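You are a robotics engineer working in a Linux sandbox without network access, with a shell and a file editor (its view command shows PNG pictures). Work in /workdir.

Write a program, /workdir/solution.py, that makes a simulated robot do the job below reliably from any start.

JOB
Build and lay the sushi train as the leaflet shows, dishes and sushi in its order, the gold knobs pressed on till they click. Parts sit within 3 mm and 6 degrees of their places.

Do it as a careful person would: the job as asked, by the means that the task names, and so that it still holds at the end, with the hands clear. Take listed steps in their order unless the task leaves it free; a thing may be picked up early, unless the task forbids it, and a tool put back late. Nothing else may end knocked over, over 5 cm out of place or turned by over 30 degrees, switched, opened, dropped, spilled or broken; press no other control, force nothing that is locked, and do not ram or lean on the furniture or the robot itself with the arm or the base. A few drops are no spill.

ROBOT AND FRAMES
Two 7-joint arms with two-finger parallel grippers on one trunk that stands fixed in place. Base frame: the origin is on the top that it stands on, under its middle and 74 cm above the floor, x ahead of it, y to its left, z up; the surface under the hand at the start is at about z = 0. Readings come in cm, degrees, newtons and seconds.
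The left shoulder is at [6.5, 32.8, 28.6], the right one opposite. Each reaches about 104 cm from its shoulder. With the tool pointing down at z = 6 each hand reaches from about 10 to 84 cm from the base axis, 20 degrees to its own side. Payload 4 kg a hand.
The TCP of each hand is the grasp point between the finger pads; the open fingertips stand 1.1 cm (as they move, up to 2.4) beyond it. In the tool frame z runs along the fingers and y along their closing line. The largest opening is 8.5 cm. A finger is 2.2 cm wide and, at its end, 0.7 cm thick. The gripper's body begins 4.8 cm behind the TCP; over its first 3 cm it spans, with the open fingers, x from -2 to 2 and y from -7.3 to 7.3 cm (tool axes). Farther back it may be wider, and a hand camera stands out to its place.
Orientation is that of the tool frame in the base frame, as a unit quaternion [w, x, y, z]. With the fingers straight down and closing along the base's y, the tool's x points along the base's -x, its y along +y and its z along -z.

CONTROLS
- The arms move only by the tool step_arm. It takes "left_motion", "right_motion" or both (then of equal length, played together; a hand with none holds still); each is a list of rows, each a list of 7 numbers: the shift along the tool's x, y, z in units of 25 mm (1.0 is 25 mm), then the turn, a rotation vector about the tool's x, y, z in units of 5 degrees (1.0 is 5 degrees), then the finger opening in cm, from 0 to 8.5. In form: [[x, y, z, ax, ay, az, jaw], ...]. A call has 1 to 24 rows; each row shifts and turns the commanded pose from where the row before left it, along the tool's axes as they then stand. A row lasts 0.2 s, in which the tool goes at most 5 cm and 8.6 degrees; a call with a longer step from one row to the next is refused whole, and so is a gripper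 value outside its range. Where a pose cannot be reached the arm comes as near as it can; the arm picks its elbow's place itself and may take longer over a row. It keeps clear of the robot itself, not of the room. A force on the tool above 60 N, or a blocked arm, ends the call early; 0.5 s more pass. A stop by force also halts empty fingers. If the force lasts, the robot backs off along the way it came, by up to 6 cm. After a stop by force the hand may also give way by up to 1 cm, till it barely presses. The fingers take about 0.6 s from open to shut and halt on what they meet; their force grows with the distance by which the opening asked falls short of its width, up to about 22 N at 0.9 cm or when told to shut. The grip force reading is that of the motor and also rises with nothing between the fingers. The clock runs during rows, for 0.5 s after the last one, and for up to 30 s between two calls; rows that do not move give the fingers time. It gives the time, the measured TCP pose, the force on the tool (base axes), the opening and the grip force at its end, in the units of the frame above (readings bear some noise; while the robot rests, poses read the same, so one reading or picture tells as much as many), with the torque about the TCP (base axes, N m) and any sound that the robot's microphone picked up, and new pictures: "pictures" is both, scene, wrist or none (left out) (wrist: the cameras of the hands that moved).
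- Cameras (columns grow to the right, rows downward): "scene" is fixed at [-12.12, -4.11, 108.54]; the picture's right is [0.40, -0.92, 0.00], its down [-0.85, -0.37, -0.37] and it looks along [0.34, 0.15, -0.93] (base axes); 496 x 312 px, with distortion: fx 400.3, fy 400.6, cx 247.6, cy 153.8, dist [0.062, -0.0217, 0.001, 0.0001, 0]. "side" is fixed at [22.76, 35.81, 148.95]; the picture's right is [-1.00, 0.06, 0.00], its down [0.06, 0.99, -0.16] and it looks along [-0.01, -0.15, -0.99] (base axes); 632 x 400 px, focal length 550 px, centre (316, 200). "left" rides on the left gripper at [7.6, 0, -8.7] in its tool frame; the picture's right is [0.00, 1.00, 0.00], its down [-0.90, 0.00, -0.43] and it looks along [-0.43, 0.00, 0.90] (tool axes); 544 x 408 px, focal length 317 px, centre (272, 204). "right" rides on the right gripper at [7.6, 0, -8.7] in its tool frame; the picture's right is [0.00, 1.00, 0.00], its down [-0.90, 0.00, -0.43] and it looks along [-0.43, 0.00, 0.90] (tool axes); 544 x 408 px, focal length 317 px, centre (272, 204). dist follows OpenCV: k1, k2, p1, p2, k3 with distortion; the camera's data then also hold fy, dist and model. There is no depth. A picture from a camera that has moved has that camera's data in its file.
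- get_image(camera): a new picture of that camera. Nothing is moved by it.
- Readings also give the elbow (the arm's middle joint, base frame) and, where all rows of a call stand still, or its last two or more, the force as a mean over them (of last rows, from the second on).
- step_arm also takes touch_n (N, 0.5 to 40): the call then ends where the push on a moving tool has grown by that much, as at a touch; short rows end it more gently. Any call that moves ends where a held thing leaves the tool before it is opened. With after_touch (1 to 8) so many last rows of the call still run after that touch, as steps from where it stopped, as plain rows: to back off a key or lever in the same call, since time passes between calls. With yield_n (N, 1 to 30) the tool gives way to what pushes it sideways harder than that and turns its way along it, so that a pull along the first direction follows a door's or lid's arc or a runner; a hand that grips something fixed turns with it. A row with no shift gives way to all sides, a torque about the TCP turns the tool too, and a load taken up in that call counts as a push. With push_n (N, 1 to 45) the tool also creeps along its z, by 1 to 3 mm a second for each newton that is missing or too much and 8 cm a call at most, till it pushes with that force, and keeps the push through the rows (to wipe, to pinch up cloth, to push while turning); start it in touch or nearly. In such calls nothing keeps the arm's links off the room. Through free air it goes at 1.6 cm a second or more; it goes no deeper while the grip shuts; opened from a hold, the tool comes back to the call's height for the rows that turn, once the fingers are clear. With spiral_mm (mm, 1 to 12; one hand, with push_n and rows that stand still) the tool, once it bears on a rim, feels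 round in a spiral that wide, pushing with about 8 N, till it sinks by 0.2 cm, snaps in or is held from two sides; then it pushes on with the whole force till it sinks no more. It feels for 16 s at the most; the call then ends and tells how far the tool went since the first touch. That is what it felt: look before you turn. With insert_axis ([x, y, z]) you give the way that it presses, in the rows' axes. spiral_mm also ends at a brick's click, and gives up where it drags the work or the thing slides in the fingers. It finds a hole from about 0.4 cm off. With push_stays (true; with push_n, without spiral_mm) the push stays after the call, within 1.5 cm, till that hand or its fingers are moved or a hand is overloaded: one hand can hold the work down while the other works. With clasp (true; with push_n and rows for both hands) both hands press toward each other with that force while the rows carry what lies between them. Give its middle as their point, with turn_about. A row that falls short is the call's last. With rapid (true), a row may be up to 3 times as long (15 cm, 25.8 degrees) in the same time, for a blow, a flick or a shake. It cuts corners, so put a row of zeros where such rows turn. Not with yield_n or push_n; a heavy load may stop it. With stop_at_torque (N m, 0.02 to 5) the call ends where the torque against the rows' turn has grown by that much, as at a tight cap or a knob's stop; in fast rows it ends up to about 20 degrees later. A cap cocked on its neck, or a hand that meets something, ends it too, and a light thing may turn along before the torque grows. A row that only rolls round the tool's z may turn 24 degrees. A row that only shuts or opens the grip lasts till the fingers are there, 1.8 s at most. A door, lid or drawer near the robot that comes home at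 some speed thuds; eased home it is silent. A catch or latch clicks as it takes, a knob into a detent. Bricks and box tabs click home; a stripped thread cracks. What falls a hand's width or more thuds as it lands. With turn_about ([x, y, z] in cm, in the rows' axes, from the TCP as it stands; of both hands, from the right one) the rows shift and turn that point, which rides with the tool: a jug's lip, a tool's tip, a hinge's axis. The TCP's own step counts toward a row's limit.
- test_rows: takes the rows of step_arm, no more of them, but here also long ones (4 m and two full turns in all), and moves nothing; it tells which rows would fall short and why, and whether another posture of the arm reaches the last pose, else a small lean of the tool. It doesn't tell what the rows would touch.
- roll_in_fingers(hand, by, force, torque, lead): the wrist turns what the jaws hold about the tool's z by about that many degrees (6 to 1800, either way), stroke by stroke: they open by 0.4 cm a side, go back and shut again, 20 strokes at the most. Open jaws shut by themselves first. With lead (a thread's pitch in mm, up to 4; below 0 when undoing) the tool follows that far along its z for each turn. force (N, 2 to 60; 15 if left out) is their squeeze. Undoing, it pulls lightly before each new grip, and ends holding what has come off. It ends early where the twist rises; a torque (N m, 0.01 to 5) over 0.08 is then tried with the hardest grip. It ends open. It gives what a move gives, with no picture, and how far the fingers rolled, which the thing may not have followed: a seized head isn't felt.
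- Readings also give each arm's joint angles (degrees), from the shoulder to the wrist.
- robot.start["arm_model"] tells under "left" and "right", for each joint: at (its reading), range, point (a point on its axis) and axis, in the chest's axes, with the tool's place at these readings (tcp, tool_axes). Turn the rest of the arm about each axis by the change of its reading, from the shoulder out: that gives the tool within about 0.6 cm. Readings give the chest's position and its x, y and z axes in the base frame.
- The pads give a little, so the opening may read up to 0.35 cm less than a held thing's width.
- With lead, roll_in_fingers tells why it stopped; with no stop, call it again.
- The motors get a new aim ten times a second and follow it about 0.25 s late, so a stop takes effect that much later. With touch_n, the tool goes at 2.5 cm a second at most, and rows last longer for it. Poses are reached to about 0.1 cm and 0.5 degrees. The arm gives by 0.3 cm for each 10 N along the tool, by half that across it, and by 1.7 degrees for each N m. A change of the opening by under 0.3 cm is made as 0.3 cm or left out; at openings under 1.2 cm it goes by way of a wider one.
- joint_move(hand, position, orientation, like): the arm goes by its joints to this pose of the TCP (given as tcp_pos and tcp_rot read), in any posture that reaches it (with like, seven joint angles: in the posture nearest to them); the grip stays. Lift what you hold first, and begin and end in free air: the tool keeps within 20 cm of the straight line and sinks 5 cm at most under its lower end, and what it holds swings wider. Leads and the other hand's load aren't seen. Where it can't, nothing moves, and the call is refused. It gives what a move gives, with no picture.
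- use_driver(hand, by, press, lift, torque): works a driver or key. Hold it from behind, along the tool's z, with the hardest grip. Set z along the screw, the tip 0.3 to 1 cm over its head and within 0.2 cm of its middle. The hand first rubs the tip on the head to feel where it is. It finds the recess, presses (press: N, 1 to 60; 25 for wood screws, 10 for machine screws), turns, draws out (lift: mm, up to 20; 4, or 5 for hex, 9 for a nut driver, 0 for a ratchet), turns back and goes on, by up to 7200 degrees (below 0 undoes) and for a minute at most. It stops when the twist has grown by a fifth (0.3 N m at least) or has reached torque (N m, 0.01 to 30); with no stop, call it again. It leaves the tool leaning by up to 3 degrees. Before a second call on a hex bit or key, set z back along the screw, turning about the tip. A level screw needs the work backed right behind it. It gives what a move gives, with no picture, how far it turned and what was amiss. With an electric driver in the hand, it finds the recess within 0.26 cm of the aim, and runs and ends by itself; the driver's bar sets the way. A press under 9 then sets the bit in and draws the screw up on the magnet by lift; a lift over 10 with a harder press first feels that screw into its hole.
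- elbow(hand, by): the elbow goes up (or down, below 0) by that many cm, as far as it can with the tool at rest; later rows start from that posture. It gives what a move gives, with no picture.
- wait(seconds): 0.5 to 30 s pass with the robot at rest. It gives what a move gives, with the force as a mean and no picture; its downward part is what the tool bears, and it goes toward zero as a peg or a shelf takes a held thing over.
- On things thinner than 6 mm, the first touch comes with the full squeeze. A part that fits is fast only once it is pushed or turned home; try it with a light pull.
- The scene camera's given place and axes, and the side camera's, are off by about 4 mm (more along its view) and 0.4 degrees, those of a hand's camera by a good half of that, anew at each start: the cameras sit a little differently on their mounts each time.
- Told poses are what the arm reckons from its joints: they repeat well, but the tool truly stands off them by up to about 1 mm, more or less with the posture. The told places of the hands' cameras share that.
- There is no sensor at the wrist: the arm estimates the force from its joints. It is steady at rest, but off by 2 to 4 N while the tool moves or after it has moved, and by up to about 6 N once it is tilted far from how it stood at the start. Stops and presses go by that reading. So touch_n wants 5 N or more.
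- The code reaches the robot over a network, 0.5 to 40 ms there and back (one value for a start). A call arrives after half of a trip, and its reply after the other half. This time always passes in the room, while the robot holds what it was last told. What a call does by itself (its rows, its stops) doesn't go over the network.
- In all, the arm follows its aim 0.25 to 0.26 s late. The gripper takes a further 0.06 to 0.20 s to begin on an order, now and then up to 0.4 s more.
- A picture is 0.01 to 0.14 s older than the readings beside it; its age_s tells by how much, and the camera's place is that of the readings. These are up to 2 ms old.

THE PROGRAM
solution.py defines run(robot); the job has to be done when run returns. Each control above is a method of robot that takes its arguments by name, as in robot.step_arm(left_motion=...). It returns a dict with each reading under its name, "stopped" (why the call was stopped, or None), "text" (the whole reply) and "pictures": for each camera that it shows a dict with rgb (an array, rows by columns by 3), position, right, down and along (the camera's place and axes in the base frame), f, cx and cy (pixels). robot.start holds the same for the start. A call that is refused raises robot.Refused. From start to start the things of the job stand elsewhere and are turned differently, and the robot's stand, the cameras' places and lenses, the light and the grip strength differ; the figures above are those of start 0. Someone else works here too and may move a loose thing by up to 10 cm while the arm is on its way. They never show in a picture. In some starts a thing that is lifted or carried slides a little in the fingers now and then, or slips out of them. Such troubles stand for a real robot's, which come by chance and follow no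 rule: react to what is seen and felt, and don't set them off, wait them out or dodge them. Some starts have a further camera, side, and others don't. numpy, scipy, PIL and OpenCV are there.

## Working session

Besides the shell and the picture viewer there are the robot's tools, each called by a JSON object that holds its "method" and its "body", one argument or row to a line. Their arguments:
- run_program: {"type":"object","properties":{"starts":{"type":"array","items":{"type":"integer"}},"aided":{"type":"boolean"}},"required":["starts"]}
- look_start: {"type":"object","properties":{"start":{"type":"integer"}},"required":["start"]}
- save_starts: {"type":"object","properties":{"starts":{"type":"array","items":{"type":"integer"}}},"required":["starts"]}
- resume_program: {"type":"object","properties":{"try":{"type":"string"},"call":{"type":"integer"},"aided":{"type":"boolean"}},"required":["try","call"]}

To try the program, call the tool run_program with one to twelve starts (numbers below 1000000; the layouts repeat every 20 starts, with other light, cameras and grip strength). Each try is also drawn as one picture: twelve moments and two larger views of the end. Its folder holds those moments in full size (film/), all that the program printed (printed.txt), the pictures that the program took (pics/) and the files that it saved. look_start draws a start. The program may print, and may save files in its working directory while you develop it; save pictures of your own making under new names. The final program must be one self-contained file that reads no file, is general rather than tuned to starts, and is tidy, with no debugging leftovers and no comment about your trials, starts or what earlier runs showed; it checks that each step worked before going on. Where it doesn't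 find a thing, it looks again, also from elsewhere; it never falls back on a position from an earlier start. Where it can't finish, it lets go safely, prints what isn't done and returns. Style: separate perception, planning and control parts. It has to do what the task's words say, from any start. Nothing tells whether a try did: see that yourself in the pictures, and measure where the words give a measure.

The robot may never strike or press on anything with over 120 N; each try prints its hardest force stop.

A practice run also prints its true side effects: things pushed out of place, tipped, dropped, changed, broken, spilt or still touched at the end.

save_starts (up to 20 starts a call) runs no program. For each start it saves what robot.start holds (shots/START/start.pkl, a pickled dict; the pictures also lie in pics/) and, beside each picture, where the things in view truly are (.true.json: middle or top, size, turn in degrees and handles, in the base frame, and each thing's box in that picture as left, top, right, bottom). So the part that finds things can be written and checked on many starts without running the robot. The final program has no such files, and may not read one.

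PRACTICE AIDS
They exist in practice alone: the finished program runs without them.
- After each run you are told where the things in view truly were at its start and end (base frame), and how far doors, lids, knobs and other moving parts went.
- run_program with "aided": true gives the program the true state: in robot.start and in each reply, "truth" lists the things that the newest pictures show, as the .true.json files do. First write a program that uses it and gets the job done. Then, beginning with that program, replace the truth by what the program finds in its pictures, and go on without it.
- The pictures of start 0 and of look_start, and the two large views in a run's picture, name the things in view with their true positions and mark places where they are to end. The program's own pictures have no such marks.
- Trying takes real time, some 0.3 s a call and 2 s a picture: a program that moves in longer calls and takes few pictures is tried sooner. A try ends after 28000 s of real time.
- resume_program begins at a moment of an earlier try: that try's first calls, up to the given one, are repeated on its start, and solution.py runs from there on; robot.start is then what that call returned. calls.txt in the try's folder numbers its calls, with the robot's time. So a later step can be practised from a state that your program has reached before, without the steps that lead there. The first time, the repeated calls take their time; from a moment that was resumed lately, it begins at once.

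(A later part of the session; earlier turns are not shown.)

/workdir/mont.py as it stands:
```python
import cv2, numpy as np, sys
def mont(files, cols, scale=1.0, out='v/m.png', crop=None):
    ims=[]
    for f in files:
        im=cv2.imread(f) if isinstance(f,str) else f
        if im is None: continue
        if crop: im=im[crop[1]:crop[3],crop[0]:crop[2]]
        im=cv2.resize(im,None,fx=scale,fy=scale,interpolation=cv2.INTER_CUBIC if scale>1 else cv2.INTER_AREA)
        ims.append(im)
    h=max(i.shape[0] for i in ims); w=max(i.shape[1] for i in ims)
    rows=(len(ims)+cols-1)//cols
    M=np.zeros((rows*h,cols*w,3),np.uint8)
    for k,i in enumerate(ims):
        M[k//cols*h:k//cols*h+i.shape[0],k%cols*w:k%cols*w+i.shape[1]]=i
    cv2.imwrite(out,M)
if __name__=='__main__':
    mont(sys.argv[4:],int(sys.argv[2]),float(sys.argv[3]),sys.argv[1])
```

{"method": "run_program", "body": {
  "starts": [0],
  "aided": true
}}

```text
start 0: the program ran to its end; ended at 126 s after 93 calls; force stops 0; side effects: pressed on wallx- with the arm or base; picture: runs/003_start0/film.png
truly, at the start (base frame, cm): mini soy flask middle [22.0, 12.5, 3.5], turned 50.0 degrees; sign post middle [36.8, 40.5, 7.1], turned -90.0 degrees; red post sleeve middle [40.2, 43.0, 3.2], turned 179.0 degrees; sign post middle [36.8, 34.3, 7.1], turned -90.0 degrees; red post sleeve middle [33.7, 44.8, 3.2], turned 67.0 degrees; slip-on sushi sign middle [46.1, 43.0, 4.0], turned -104.0 degrees; red footed dish middle [31.9, -26.0, 2.4], turned 104.0 degrees; egg nigiri middle [38.8, -21.7, 2.5], turned -145.0 degrees; blue footed dish middle [17.5, -0.4, 1.1], turned -70.0 degrees; carrot nigiri middle [46.7, -7.0, 2.5], turned 169.0 degrees; white footed dish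 middle [37.8, -14.7, 2.4], turned -131.0 degrees; seaweed roll middle [48.4, -28.8, 2.5], turned -65.0 degrees; green footed dish middle [24.3, -14.0, 2.4], turned -7.0 degrees; beetroot nigiri middle [43.9, -16.0, 2.5], turned -13.0 degrees; black footed dish middle [18.1, -18.9, 1.7], turned -149.0 degrees; cucumber nigiri middle [43.5, -28.9, 2.5], turned 76.0 degrees
truly, at the end (base frame, cm): mini soy flask middle [22.0, 12.5, 3.5], turned 50.0 degrees; sign post middle [36.8, 40.5, 7.1], turned -90.0 degrees; red post sleeve middle [40.2, 43.0, 3.2], turned 179.0 degrees; sign post middle [36.8, 34.3, 7.1], turned -90.0 degrees; red post sleeve middle [33.7, 44.8, 3.2], turned 67.0 degrees; slip-on sushi sign middle [46.1, 43.0, 4.0], turned -104.0 degrees; red footed dish middle [31.9, -26.0, 2.4], turned 104.0 degrees; egg nigiri middle [38.8, -21.7, 2.5], turned -145.0 degrees; blue footed dish middle [17.5, -0.4, 1.1], turned -70.0 degrees; carrot nigiri middle [46.7, -7.0, 2.5], turned 169.0 degrees; white footed dish middle [37.8, -14.7, 2.4], turned -131.0 degrees; seaweed roll middle [48.4, -28.8, 2.5], turned -65.0 degrees; green footed dish middle [24.3, -14.0, 2.4], turned -7.0 degrees; beetroot nigiri middle [43.9, -16.0, 2.5], turned -13.0 degrees; black footed dish middle [18.1, -18.9, 1.7], turned -149.0 degrees; cucumber nigiri middle [43.5, -28.9, 2.5], turned 76.0 degrees
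ured one
right [ 40 -42   0] -> [40.52, -30.13, 13.43] [0.046, -0.168, 0.983, -0.051] [0.3, -0.8, -0.3] 3.59 116.2
touch 3.6 [40.54, -30.09, 13.31] [0.8, 0.3, 0.1] 3.59
STOP stopped in row 2 (right hand): the arm was blocked (upper arm on something outside); the commanded pose is now the measured one
right [ 40.  -42.    3.5] -> [40.5, -30.07, 13.1] [0.049, -0.167, 0.983, -0.051] [0.4, -1.2, 1.7] 5.49 118.1
STOP stopped in row 7 (right hand): the arm was blocked (upper arm on something outside); the commanded pose is now the measured one
right [ 40 -42   0] -> [40.64, -30.05, 12.65] [0.052, -0.169, 0.983, -0.051] [0.2, -1.2, -0.3] 5.49 120.0
touch 5.5 [40.61, -30.03, 12.63] [0.0, -1.5, -0.2] 5.49
STOP stopped in row 2 (right hand): the arm was blocked (upper arm on something outside); the commanded pose is now the measured one
right [ 40.  -42.    3.5] -> [40.71, -30.26, 12.29] [0.053, -0.168, 0.983, -0.054] [0.6, 0.1, 0.7] 8.48 122.0
STOP stopped in row 7 (right hand): the arm was blocked (upper arm on something outside); the commanded pose is now the measured one
right [ 40 -42   0] -> [40.71, -30.35, 11.83] [0.054, -0.169, 0.983, -0.055] [-0.1, -0.5, 0.6] 8.48 123.8
touch 8.5 [40.75, -30.3, 11.76] [0.5, -1.4, 0.5] 8.48
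STOP stopped in row 2 (right hand): the arm was blocked (upper arm on something outside); the commanded pose is now the measured one
right [ 40 -40  18] -> [40.52, -29.95, 12.06] [0.052, -0.171, 0.983, -0.051] [0.0, 0.1, 0.4] 8.48 125.7
clock: 125.7
left_tcp_pos: [30.14, 39.67, 31.93]
left_tcp_rot: [0.001, 0.001, 1.0, 0.0]
left_contact_force: [0.7, 0.2, -0.9]
left_torque: [-0.12, 0.09, 0.07]
left_grip_width: 8.53
left_gripper_force: 0.0
left_joint angles: [89.3, -41.2, 54.8, 112.6, 32.7, 93.5, 139.9]
left_elbow: [6.51, 60.29, 60.6]
right_tcp_pos: [40.52, -29.95, 12.06]
right_tcp_rot: [0.052, -0.171, 0.983, -0.051]
right_contact_force: [0.0, 0.1, 0.4]
right_torque: [0.0, -0.14, 0.11]
right_grip_width: 8.48
right_gripper_force: 0.0
right_joint angles: [-40.3, 64.9, -96.8, 125.1, 72.9, 85.1, 114.4]
right_elbow: [34.0, -58.41, 47.01]
right joints allow a turn about the tool's z of: [360.0, -70.0]
the right upper arm leant on something, up to 86 N
chest position: [0.0, -0.0, 28.59]
chest axes: [[1.0, -0.0002, 0.0], [0.0002, 1.0, 0.0], [0.0, 0.0, 1.0]]
hardest press of base, trunk or arm so far: 158 N
stops so far: 25
stopped in row 2 (right hand): the arm was blocked (upper arm on something outside); the commanded pose is now the measured one
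```

```bash
ls /workdir/runs
```

```text
002_start0
003_start0
```

```bash
cd /workdir; grep -n STOP runs/003_start0/printed.txt | head -3; python3 - <<'E'
import pickle,numpy as np,cv2
from mont import mont
L=pickle.load(open('runs/003_start0/log.pkl','rb'))
for i,p in enumerate(L[:31]): print(i,p['tag'],p['tcp'],p['quat'],p['joints'])
ims=[cv2.imdecode(np.frombuffer(p['png'],np.uint8),1)[::-1,::-1,::-1] for p in L[14:28]]
mont([i[130:310,180:364] for i in ims],7,1.5,'v/m.png')
E
```

```text
35:STOP stopped in row 7 (right hand): the arm was blocked (upper arm on something outside); the commanded pose is now the measured one
37:STOP stopped in row 2 (right hand): the arm was blocked (upper arm on something outside); the commanded pose is now the measured one
39:STOP stopped in row 2 (right hand): the arm was blocked (upper arm on something outside); the commanded pose is now the measured one
0 base [35.94  4.97 24.85] [-0.216  0.001  0.976  0.   ] [29.1, 42.5, -25.8, 64.1, -2.1, 92.6, 128.9]
1 base [36.05  5.03 16.98] [-0.217  0.002  0.976  0.   ] [28.5, 46.9, -25.6, 71.2, -0.3, 81.7, 130.6]
2 base [30.27  4.98 19.  ] [-0.001 -0.002  1.     0.004] [43.0, 27.4, -20.5, 95.6, 10.5, 58.6, 113.4]
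3 base [34.13 10.98 13.31] [-0.086 -0.003  0.996 -0.004] [41.0, 44.5, -21.8, 77.5, 7.5, 66.1, 119.3]
4 base [34.16 -1.   13.47] [-0.087  0.001  0.996  0.002] [28.4, 34.3, -22.8, 97.7, 6.0, 56.9, 128.0]
5 base [26.02  5.03 17.3 ] [ 0.174  0.002  0.985 -0.001] [67.4, 23.0, -11.4, 109.6, 33.0, 48.5, 79.7]
6 base [32.67  4.76 19.16] [-0.082 -0.382  0.92  -0.036] [30.6, 40.5, -41.5, 81.3, 22.4, 77.5, 151.3]
7 base [33.02  4.02 21.25] [-0.058 -0.703  0.706 -0.06 ] [22.2, 50.5, -72.5, 82.3, 47.4, 91.3, 174.9]
8 base [32.91  9.97 15.32] [ 0.001  0.708 -0.706  0.001] [23.3, 55.7, -71.1, 85.6, 53.2, 77.2, 171.5]
9 base [33.05  7.54 17.07] [ 0.015  0.82  -0.571  0.038] [25.7, 81.7, -112.4, 86.5, 83.3, 117.3, 175.2]
10 base [32.97  7.5  17.05] [ 0.015  0.82  -0.571  0.038] [25.7, 81.7, -112.4, 86.7, 83.1, 117.3, 175.0]
11 base [33.03  2.31 19.01] [ 0.     0.708 -0.707 -0.001] [13.0, 73.4, -107.6, 95.6, 71.1, 105.0, 156.4]
12 base [30.29  4.99 18.97] [ 0.    -0.002  1.    -0.002] [15.6, 58.8, -89.2, 94.0, 58.8, 87.5, 71.5]
13 base [32.71  5.31 19.34] [-0.08   0.383  0.92   0.034] [7.4, 57.1, -85.7, 92.6, 51.0, 77.1, 38.6]
14 part [ 40.96 -14.76   8.3 ] [-0.214  0.001  0.977 -0.001] [-15.1, 83.5, -93.2, 89.9, 59.3, 99.1, 102.0]
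15 part [ 35.8  -14.63   8.78] [0.173 0.001 0.985 0.001] [-7.0, 62.2, -87.6, 136.4, 87.9, 80.8, 50.3]
16 part [ 41.81 -21.77   8.46] [-0.218  0.     0.976 -0.001] [-24.0, 81.0, -90.4, 92.1, 57.4, 99.2, 110.0]
17 part [ 36.86 -21.74   8.81] [ 0.175 -0.001  0.985 -0.001] [-22.2, 59.2, -87.9, 142.2, 90.2, 74.7, 58.2]
18 part [ 49.02 -28.84   8.42] [-0.216  0.001  0.976  0.   ] [-27.4, 77.1, -82.0, 78.2, 56.6, 101.3, 129.4]
19 part [ 43.93 -28.45   8.82] [ 0.174 -0.003  0.985  0.002] [-41.0, 63.1, -87.5, 134.5, 92.9, 70.7, 83.5]
20 part [ 35.09 -26.2    8.36] [-0.216  0.005  0.976  0.   ] [-33.2, 72.4, -83.5, 107.7, 51.2, 87.1, 110.4]
21 part [ 31.07 -26.06   8.7 ] [ 0.084 -0.001  0.996 -0.001] [-34.4, 49.9, -86.3, 144.8, 77.6, 58.9, 72.4]
22 part [ 18.07 -17.52   8.29] [ 0.063  0.705 -0.704  0.062] [8.6, 65.3, -94.6, 140.0, 61.7, 79.7, 125.2]
23 part [ 18.12 -18.28   8.47] [ 0.028  0.708 -0.706  0.022] [0.0, 52.0, -88.6, 144.8, 62.8, 61.5, 134.3]
24 part [17.42 -0.68  8.56] [ 0.     0.71  -0.705  0.001] [23.4, 55.3, -77.9, 122.0, 64.0, 63.5, 135.0]
25 part [22.06  9.05 11.18] [ 0.122 -0.697  0.697  0.122] [15.8, 56.9, -80.4, 119.5, 78.8, 52.0, 135.3]
26 part [48.93  4.93  8.26] [-0.218 -0.001  0.976 -0.003] [18.4, 76.1, -64.0, 42.6, 40.8, 98.1, 123.7]
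27 part [45.9   3.39  8.9 ] [ 0.094 -0.698  0.704  0.09 ] [-0.5, 88.9, -105.2, 94.3, 89.1, 90.1, 175.4]
28 finger [ 39.91 -27.33  19.37] [-0.002 -0.145  0.989 -0.007] [-38.9, 64.2, -107.1, 112.9, 59.7, 95.1, 117.6]
29 finger [ 39.93 -27.55  19.24] [-0.002 -0.132  0.991 -0.011] [-39.1, 63.7, -106.4, 113.1, 59.7, 94.7, 116.4]
30 finger [ 39.97 -27.55  19.45] [ 0.009 -0.146  0.989 -0.017] [-39.1, 63.0, -106.8, 113.9, 60.3, 94.4, 117.2]
```

View /workdir/v/m.png

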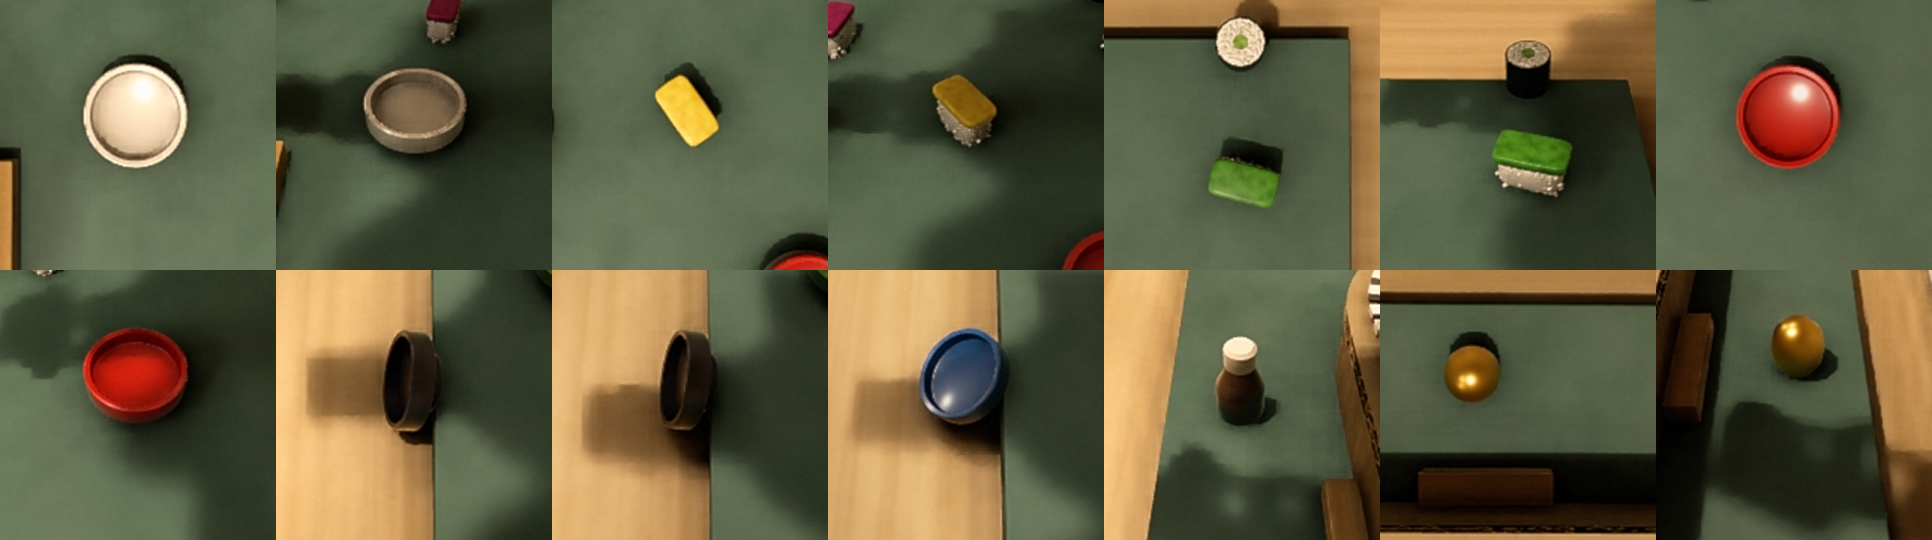

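```bash
cd /workdir
python3 - <<'E'
import pickle,numpy as np,cv2
from mont import mont
ims=[]
for s in range(1,13):
    d=pickle.load(open(f'shots/{s}/start.pkl','rb')); p=d['pictures']['side']
    im=cv2.resize(p['rgb'][:,:,::-1],(480,320)); cv2.putText(im,f"{s} {p['position']}",(3,14),0,0.5,(0,0,255),1); ims.append(im)
mont(ims,4,1,'v/m.png')
E
```

```text
(no output)
```

View /workdir/v/m.png

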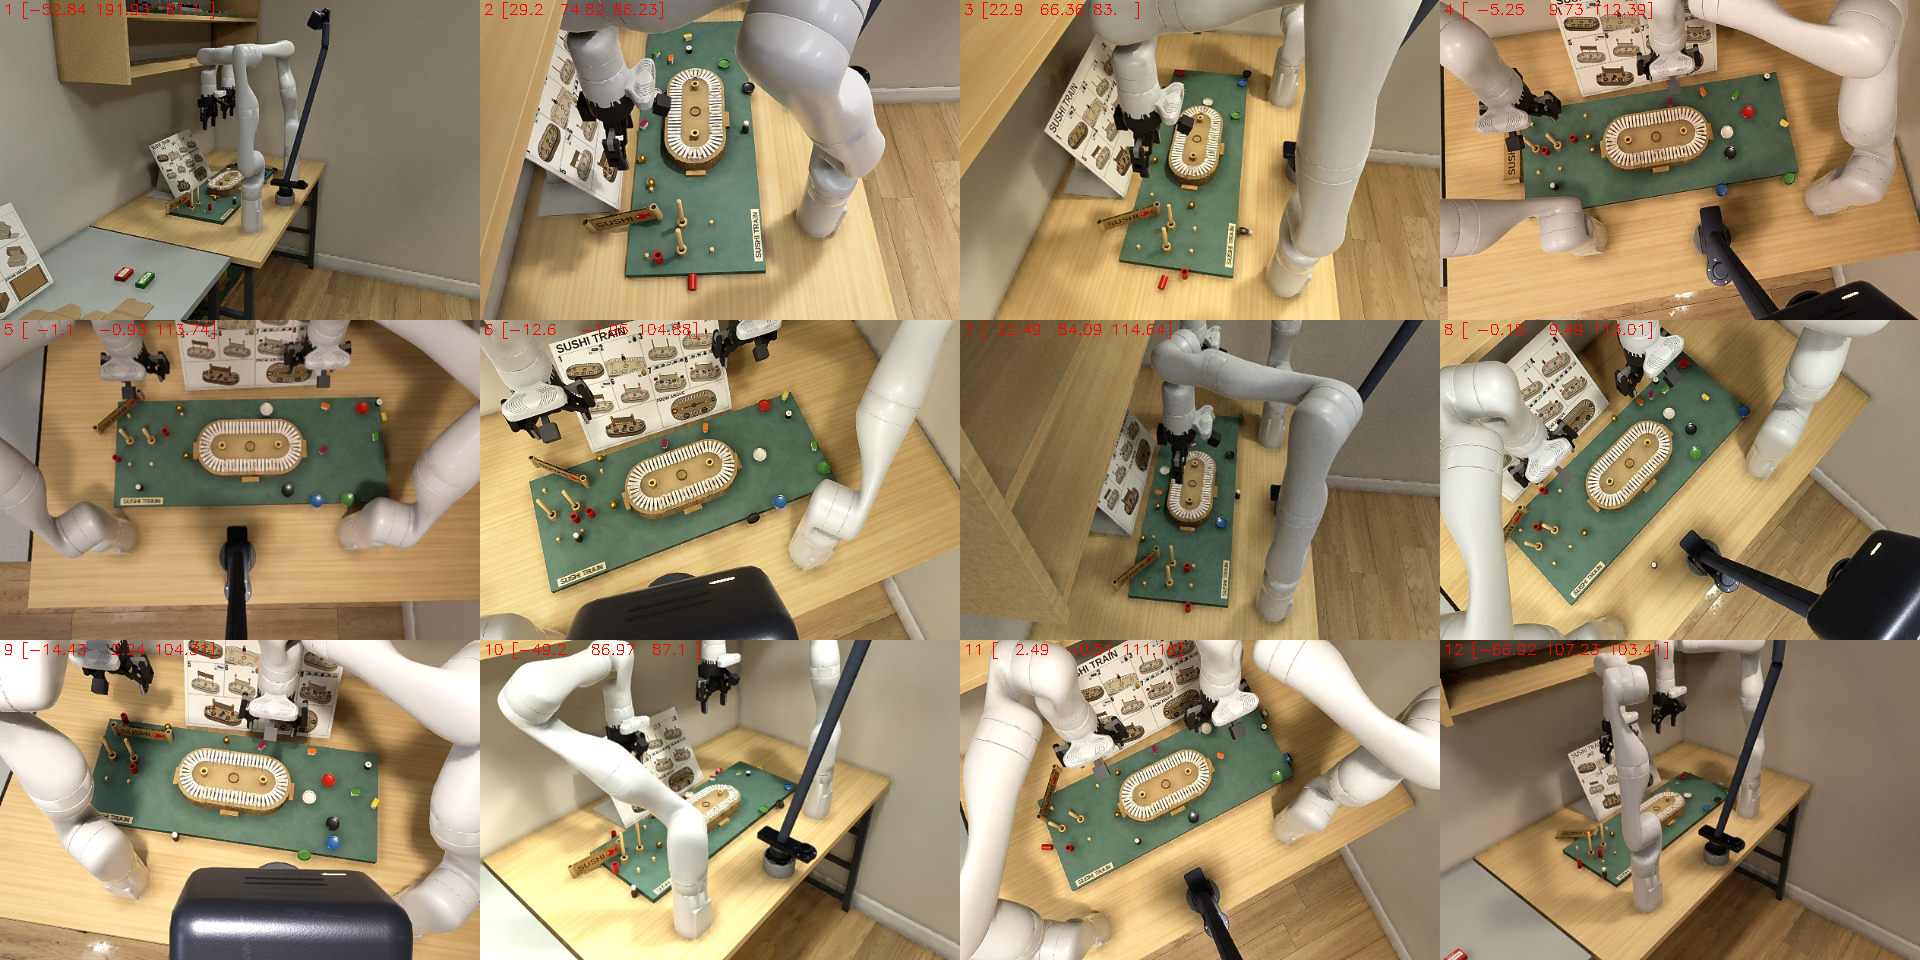

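```bash
cd /workdir; cat > dev.py <<'E'
import pickle,json,glob,numpy as np,cv2
from mont import mont
np.set_printoptions(precision=3,suppress=True,linewidth=200)
def start(s): return pickle.load(open(f'shots/{s}/start.pkl','rb'))
def truth(s): return json.load(open(f'shots/{s%20}/pics/000_scene.true.json'))['things']
def shift(s):
    P=sorted(t['centre'] for t in truth(s) if t['name']=='sign post'); return np.array([P[0][0]-36.8,P[0][1]-24.3,0])
def proj(p,X):
    X=np.atleast_2d(X)-p['position']; z=X@p['along']; x=X@p['right']/z; y=X@p['down']/z
    if p.get('dist') is not None:
        k=p['dist']; r=x*x+y*y; g=1+k[0]*r+k[1]*r*r; x=x*g;y=y*g
    return np.stack([p['f']*x+p['cx'],p['f']*y+p['cy']],1)
def dec(p): return cv2.imdecode(np.frombuffer(p['png'],np.uint8),1)
E
python3 - <<'E'
from dev import *
ims=[]
for s,c in ((1,'side'),(12,'side'),(18,'scene'),(12,'scene'),(10,'side'),(2,'scene')):
    p=start(s)['pictures'][c]; im=np.ascontiguousarray(p['rgb'][:,:,::-1]); o=shift(s)
    def line(a,b,col):
        q=proj(p,np.linspace(a,b,30)+o); q=q[(np.abs(q)<900).all(1)]
        for u in q: cv2.circle(im,(int(u[0]),int(u[1])),1,col,-1)
    for x,z,col in ((50,55,(0,0,255)),(55,60,(0,255,0)),(60,55,(255,0,0))): line([x,-70,z],[x,50,z],col)
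    line([80,-73,0],[80,60,0],(255,0,255)); line([80,-73,0],[-5,-73,0],(255,0,255))
    ims.append(cv2.resize(im,(640,int(640*im.shape[0]/im.shape[1]))))
mont(ims,3,1,'v/m.png')
E
```

```text
(no output)
```

View /workdir/v/m.png

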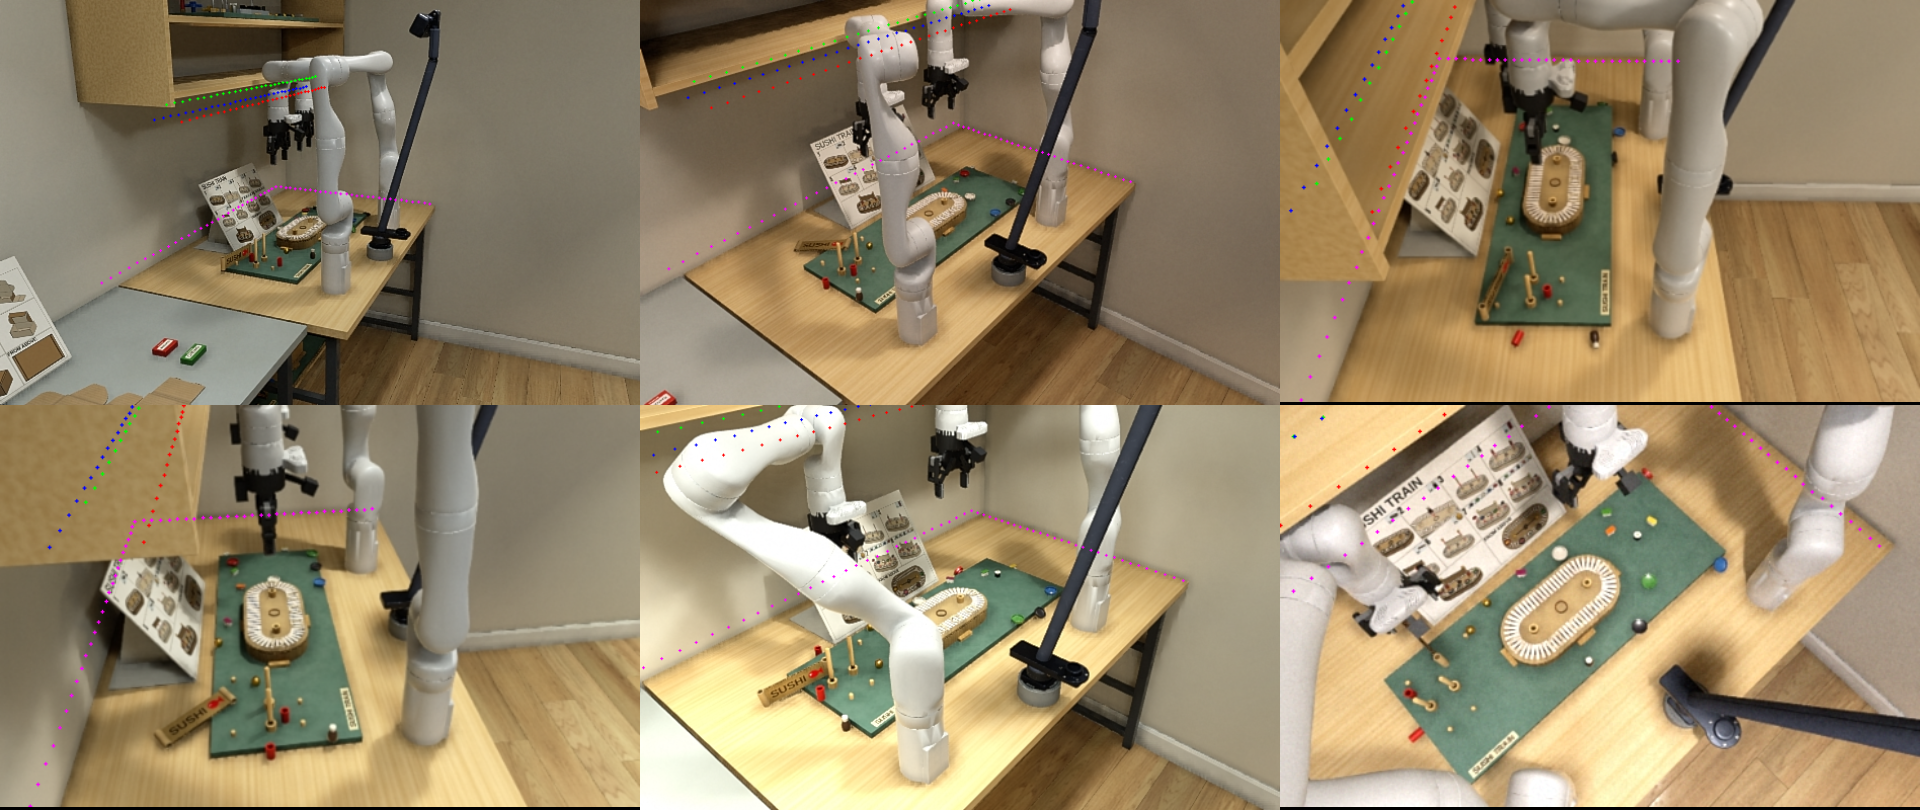

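```bash
cd /workdir; python3 - <<'E'
from dev import *
from scipy.optimize import least_squares
obs=[(1,'side',173,105),(12,'side',12,108),(18,'scene',105,281),(12,'scene',198,148)]
def res(X):
    o=[]
    for s,c,u,v in obs:
        p=start(s)['pictures'][c]; k=640/p['rgb'].shape[1]
        o+=list(proj(p,X+shift(s))[0]*k-[u,v])
    return o
r=least_squares(res,[50,50,60]); print(r.x,r.fun)
L=pickle.load(open('runs/003_start0/log.pkl','rb'))
# ortho views of belt
def ortho(p,z,c=(33,5),sz=(16,32),k=40):
    xs=c[0]+sz[0]/2-(np.arange(sz[0]*k)+.5)/k; ys=c[1]+sz[1]/2-(np.arange(sz[1]*k)+.5)/k
    X=np.stack([*np.meshgrid(xs,ys,indexing='ij'),np.full((len(xs),len(ys)),z)],-1)
    q=proj(p,X.reshape(-1,3)).reshape(len(xs),len(ys),2).astype(np.float32)-.5
    return cv2.remap(dec(p)[:,:,::-1],q[...,0],q[...,1],cv2.INTER_CUBIC)
for z in np.arange(5.6,7.6,.2):
    a=[ortho(L[i],z,k=15).astype(float).mean(2)[130:220,100:380] for i in (0,2,5)]
    print(round(z,1),[np.corrcoef(a[0].ravel(),x.ravel())[0,1].round(2) for x in a[1:]])
cv2.imwrite('v/m.png',ortho(L[1],6.6,k=50))
E
```

```text
[42.176 65.148 61.63 ] [-2.072  1.95   1.213  1.015 -1.341  0.396  1.207 -1.315]
5.6 [np.float64(0.66), np.float64(0.43)]
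5.8 [np.float64(0.75), np.float64(0.5)]
6.0 [np.float64(0.82), np.float64(0.59)]
6.2 [np.float64(0.85), np.float64(0.63)]
6.4 [np.float64(0.81), np.float64(0.53)]
6.6 [np.float64(0.72), np.float64(0.37)]
6.8 [np.float64(0.62), np.float64(0.23)]
7.0 [np.float64(0.52), np.float64(0.13)]
7.2 [np.float64(0.43), np.float64(0.06)]
7.4 [np.float64(0.36), np.float64(0.02)]
```

View /workdir/v/m.png

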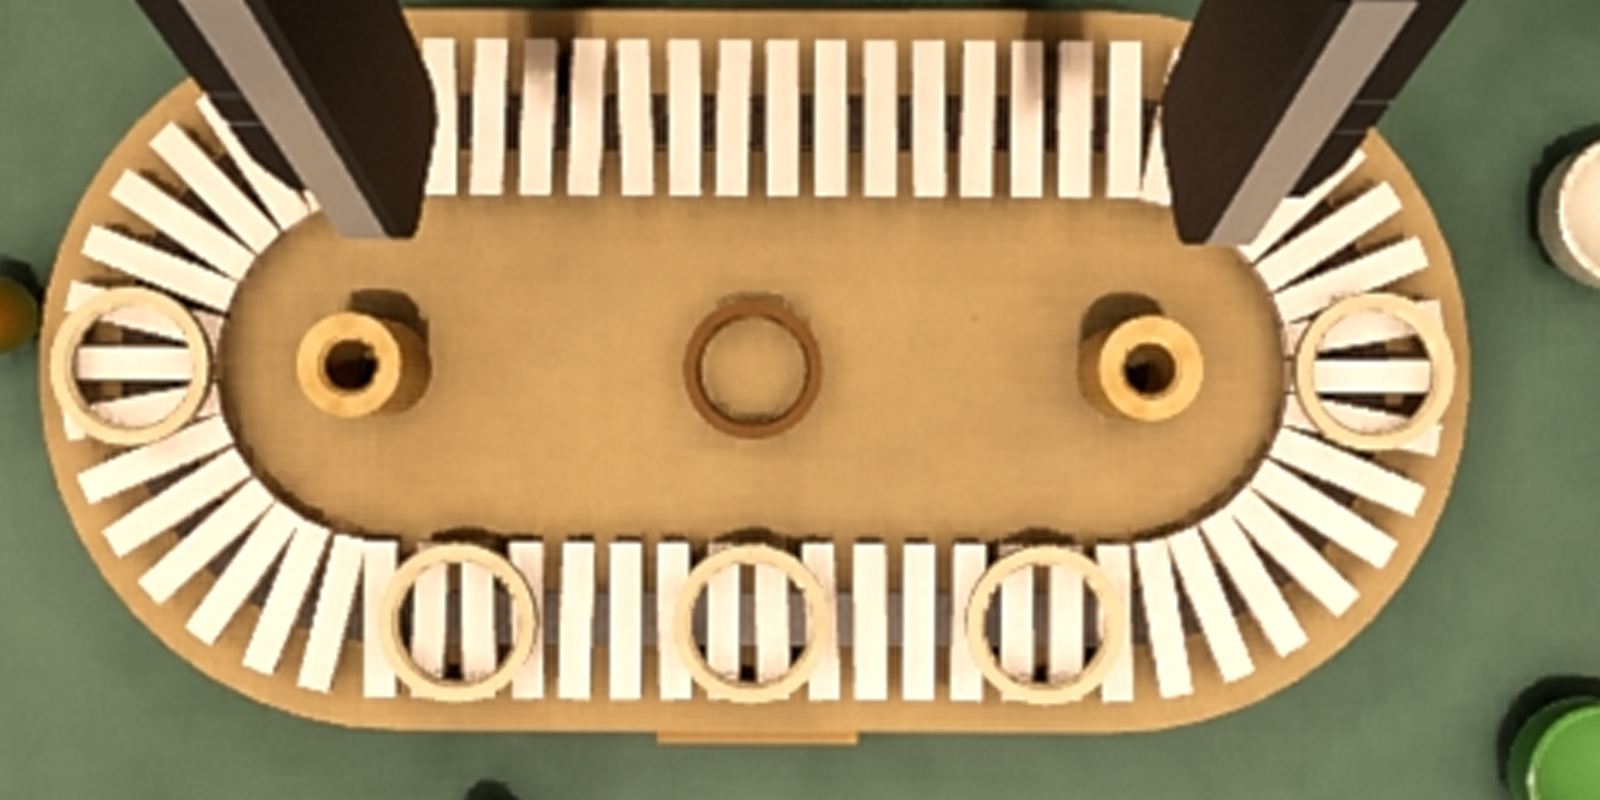

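```bash
cd /workdir
cat > ba.py <<'E'
from dev import *
from scipy.optimize import least_squares
from scipy.spatial.transform import Rotation as Rot
from scipy.ndimage import map_coordinates
import sys
def circ(c,r,z,n=24):
    a=np.arange(n)*2*np.pi/n; d=np.stack([np.cos(a),np.sin(a),0*a],1)
    return np.array([c[0],c[1],z])+r*d,d
names='x y yaw zs half rad sl sw ys zk ro ri zc co ci zr so si yf'.split()
g0=dict(x=32.8,y=5,yaw=0,zs=6.2,half=7.5,rad=5.2,sl=1.6,sw=.31,ys=7.5,zk=7.6,ro=1.0,ri=.57,zc=6.0,co=1.42,ci=1.13,zr=6.5,so=1.6,si=1.25,yf=6)
def model(g):
    P=[];N=[];K=[]
    sl=[((s*g['rad'],(i-7.5)*g['half']/7.5),np.array([s,0.])) for s in(-1,1) for i in range(16)]
    for s in(-1,1):
        for k in range(1,12):
            a=np.radians(15*k); d=np.array([np.cos(a),s*np.sin(a)]); sl.append((np.array([0,s*g['half']])+g['rad']*d,d))
    seats=[(0,g['half']+g['rad']),(0,-g['half']-g['rad']),(-g['rad'],0),(-g['rad'],g['yf']),(-g['rad'],-g['yf'])]
    s0=np.array([(0,12.7),(0,-12.7),(-5.2,0),(-5.2,6),(-5.2,-6)])
    for c,d in sl:
        if np.linalg.norm(s0-c,axis=1).min()<2.1: continue
        t=np.array([-d[1],d[0]])
        for s in(-1,1):
            for u in(-.4,.1,.6,1.1): P.append([*(c+u*d+s*g['sw']*t),g['zs']]);N.append([*(s*t),0]);K.append(0)
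            for u in(-.12,.12): P.append([*(c+s*g['sl']*d+u*t),g['zs']]);N.append([*(s*d),0]);K.append(1)
    def add(c,r,z,s,k):
        p,d=circ(c,r,z); P.extend(p);N.extend(s*d);K.extend([k]*len(p))
    for s in(-1,1): add((0,s*g['ys']),g['ro'],g['zk'],1,2); add((0,s*g['ys']),g['ri'],g['zk'],-1,3)
    add((0,0),g['co'],g['zc'],-1,4); add((0,0),g['ci'],g['zc'],1,5)
    for c in seats: add(c,g['so'],g['zr'],-1,6); add(c,g['si'],g['zr'],1,7)
    R=Rot.from_euler('z',g['yaw'],degrees=True).as_matrix()
    return np.array(P)@R.T+[g['x'],g['y'],0],np.array(N)@R.T,np.array(K)
def cam(p,c,e):
    C=np.stack([p['right'],p['down'],p['along']],1); C=Rot.from_matrix(C).as_matrix()
    pos=p['position']+C@c[:3]+e[:3]; C=Rot.from_rotvec(np.radians(e[3:])).as_matrix()@C@Rot.from_rotvec(np.radians(c[3:6])).as_matrix()
    return dict(position=pos,right=C[:,0],down=C[:,1],along=C[:,2],f=p['f']*(1+c[6]),cx=p['cx'],cy=p['cy'])
def measure(im,pc,P,N,K,w):
    T=np.cross([0,0,1],N); q=proj(pc,P); t=proj(pc,P+.01*T)-q; t/=np.linalg.norm(t,axis=1)[:,None]; n=np.stack([t[:,1],-t[:,0]],1)
    n*=np.sign(((proj(pc,P+.01*N)-q)*n).sum(1))[:,None]
    s=np.arange(-w,w+.01,.25); U=q[:,None]+s[:,None]*n[:,None]
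    v=np.stack([map_coordinates(im[...,c],[U[...,1]-.5,U[...,0]-.5],order=1) for c in range(3)],-1)
    f=v.mean(-1); f[K==1]=v[K==1][...,2]; f[K>=6]=(v[...,2]/(v[...,0]+10)*-600)[K>=6]*-1
    gr=-np.gradient(f,axis=1)*4; i=gr[:,1:-1].argmax(1)+1; r=np.arange(len(i)); a,b,c=gr[r,i-1],gr[r,i],gr[r,i+1]
    off=s[i]+.25*np.clip(.5*(a-c)/(a-2*b+c-1e-9),-.5,.5)
    ok=(b>8)&(i>1)&(i<len(s)-2)&(q>4).all(1)&(q<[540,404]).all(1)&(f.max(1)>60)
    ok&=~((q[:,1]>245)&(np.abs(q[:,0]-272)>100))
    return q+off[:,None]*n,n,ok
if __name__=='__main__':
    L=pickle.load(open('runs/003_start0/log.pkl','rb')); L=[L[i] for i in(0,1,2,3,4,5,6,7,8,9,11,12,13)]
    ims=[cv2.GaussianBlur(dec(p).astype(float),(0,0),.6) for p in L]
    x=np.r_[[g0[k] for k in names],np.zeros(7+6*len(L))]; n0=len(names)
    for it,w in enumerate((4,4,3,2.5,2,2,1.5)):
        g=dict(zip(names,x)); P,N,K=model(g); c=x[n0:n0+7]; E=x[n0+7:].reshape(-1,6)
        M=[measure(im,cam(p,c,e),P,N,K,w) for im,p,e in zip(ims,L,E)]
        def res(x):
            P,_,_=model(dict(zip(names,x))); c=x[n0:n0+7]; E=x[n0+7:].reshape(-1,6)
            o=[((proj(cam(p,c,e),P)-t)*n).sum(1)[ok] for p,e,(t,n,ok) in zip(L,E,M)]
            o=np.concatenate(o); o=np.sign(o)*np.sqrt(np.log1p((o/.4)**2))*.4
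            return np.r_[o,(E/[.05,.05,.05,.1,.1,.1]).ravel()*.5,c[6]*1e4,(x[4]-7.5)*(1e3 if 'fix' in sys.argv else 0)]
        r=least_squares(res,x,method='lm',max_nfev=600); x=r.x
    print({k:round(v,3) for k,v in zip(names,x.tolist())}); print('cam',x[n0:n0+7]); print(x[n0+7:].reshape(-1,6)); print(r.fun.std())
    P,N,K=model(dict(zip(names,x))); o=[]
    for i in(1,5,7):
        im=cv2.resize(dec(L[i])[:,:,::-1],None,fx=3,fy=3,interpolation=cv2.INTER_CUBIC)
        for q in proj(cam(L[i],x[n0:n0+7],x[n0+7:].reshape(-1,6)[i]),P): cv2.circle(im,(int(q[0]*3*16-8),int(q[1]*3*16-8)),20,(255,0,0),-1,16,4)
        o.append(im[300:900,700:1350])
    mont(o,3,1,'v/m.png')
E
time python3 ba.py
```

```text
{'x': 32.714, 'y': 4.978, 'yaw': -0.625, 'zs': 6.009, 'half': 7.61, 'rad': 5.145, 'sl': 1.443, 'sw': 0.334, 'ys': 7.682, 'zk': 7.368, 'ro': 0.952, 'ri': 0.49, 'zc': 6.618, 'co': 1.7, 'ci': 1.419, 'zr': 6.641, 'so': 1.53, 'si': 1.241, 'yf': 6.138}
cam [-0.128 -0.045 -0.179 -0.254  0.38  -0.321 -0.   ]
[[-0.009 -0.01   0.013 -0.066  0.014  0.016]
 [ 0.015 -0.009  0.008 -0.     0.008  0.027]
 [ 0.007 -0.    -0.027  0.063 -0.026 -0.099]
 [-0.001  0.031  0.042  0.023 -0.02   0.026]
 [-0.015 -0.004 -0.013  0.025  0.02   0.033]
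 [-0.003  0.011  0.005 -0.082 -0.002  0.049]
 [ 0.017  0.021 -0.047 -0.013 -0.065 -0.077]
 [-0.001 -0.003  0.012 -0.009 -0.027  0.029]
 [-0.019 -0.     0.018  0.018  0.087  0.039]
 [ 0.022 -0.001  0.013 -0.026 -0.039 -0.005]
 [-0.017 -0.008 -0.013 -0.005 -0.041  0.066]
 [ 0.016 -0.034 -0.     0.084 -0.037 -0.05 ]
 [-0.012  0.006 -0.011  0.033  0.033 -0.041]]
0.34020808562083205
real	3m24.809s
user	3m24.921s
sys	0m0.172s
```

View /workdir/v/m.png

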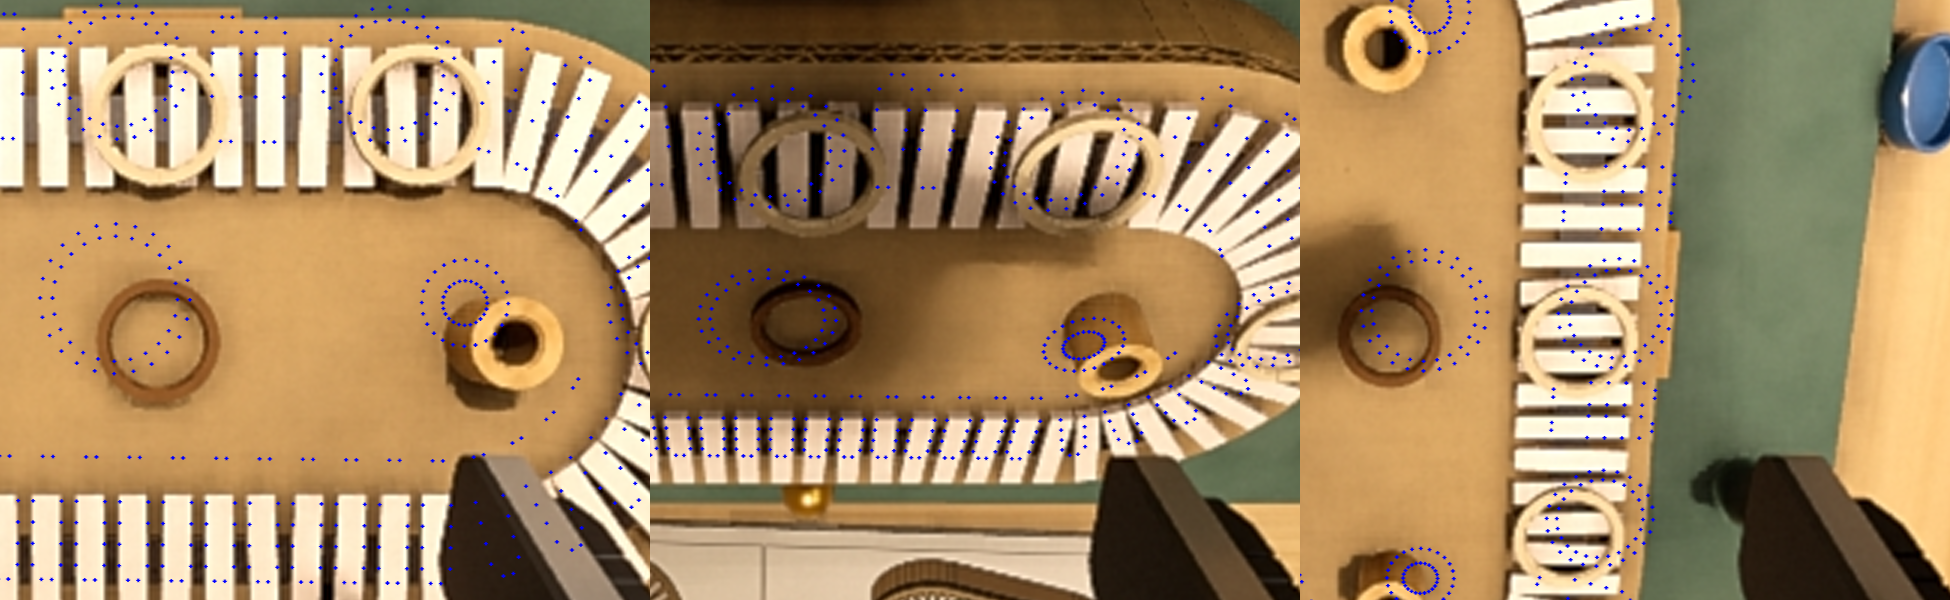

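```bash
cd /workdir; python3 - <<'E'
s=open('ba.py').read()
s=s.replace("x=32.8,y=5,yaw=0,","x=33.68,y=5.95,yaw=0,")
s=s.replace("""            P,_,_=model(dict(zip(names,x))); c=x""","""            P=P0+JP@(x[:n0]-x0); c=x""")
s=s.replace("        def res(x):","        P0=P; x0=x[:n0].copy(); JP=np.stack([(model(dict(zip(names,x0+1e-3*e)))[0]-P0)*1e3 for e in np.eye(n0)],-1)\n        def res(x):")
s=s.replace("r=least_squares(res,x,method='lm',max_nfev=600); x=r.x","""
        for _ in range(3):
            f=res(x); J=np.stack([(res(x+1e-5*e)-f)*1e5 for e in np.eye(len(x))],1); w=np.ones(len(f)); m=len(f)-6*len(L)-2; w[:m]=1/(1+(f[:m]/(.5 if it>2 else 1.5))**2)
            x=x-np.linalg.solve(J.T@(J*w[:,None])+1e-3*np.eye(len(x)),J.T@(w*f))""")
s=s.replace("; o=np.sign(o)*np.sqrt(np.log1p((o/.4)**2))*.4","").replace("r.fun.std()","np.median(np.abs(f))")
open('ba.py','w').write(s)
E
time python3 ba.py
```

```text
{'x': 33.754, 'y': 5.991, 'yaw': -0.807, 'zs': 6.154, 'half': 7.524, 'rad': 5.164, 'sl': 1.613, 'sw': 0.336, 'ys': 7.751, 'zk': 7.434, 'ro': 1.002, 'ri': 0.508, 'zc': 5.897, 'co': 1.488, 'ci': 1.06, 'zr': 6.257, 'so': 1.656, 'si': 1.194, 'yf': 6.002}
cam [ 0.059  0.082 -0.141 -0.068 -0.099  0.247  0.   ]
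[[-0.006  0.033  0.041  0.052 -0.003 -0.149]
 [ 0.013  0.062  0.032 -0.057  0.037 -0.176]
 [ 0.039 -0.008  0.021  0.123  0.095  0.048]
 [ 0.04  -0.047  0.045  0.118  0.019 -0.059]
 [-0.089  0.002 -0.042  0.132 -0.152  0.217]
 [-0.015 -0.065 -0.012  0.116  0.004  0.227]
 [-0.007 -0.022 -0.032  0.175 -0.088 -0.035]
 [-0.031  0.025 -0.042  0.026 -0.178 -0.012]
 [ 0.081 -0.009 -0.043  0.101 -0.171 -0.04 ]
 [ 0.002  0.032 -0.014 -0.049 -0.2   -0.044]
 [-0.072 -0.001 -0.036  0.093 -0.32   0.026]
 [ 0.001 -0.013  0.034  0.111  0.084 -0.001]
 [ 0.043  0.011  0.049  0.142  0.149  0.011]]
0.3704480268518516
real	0m3.962s
user	0m6.124s
sys	0m0.156s
```

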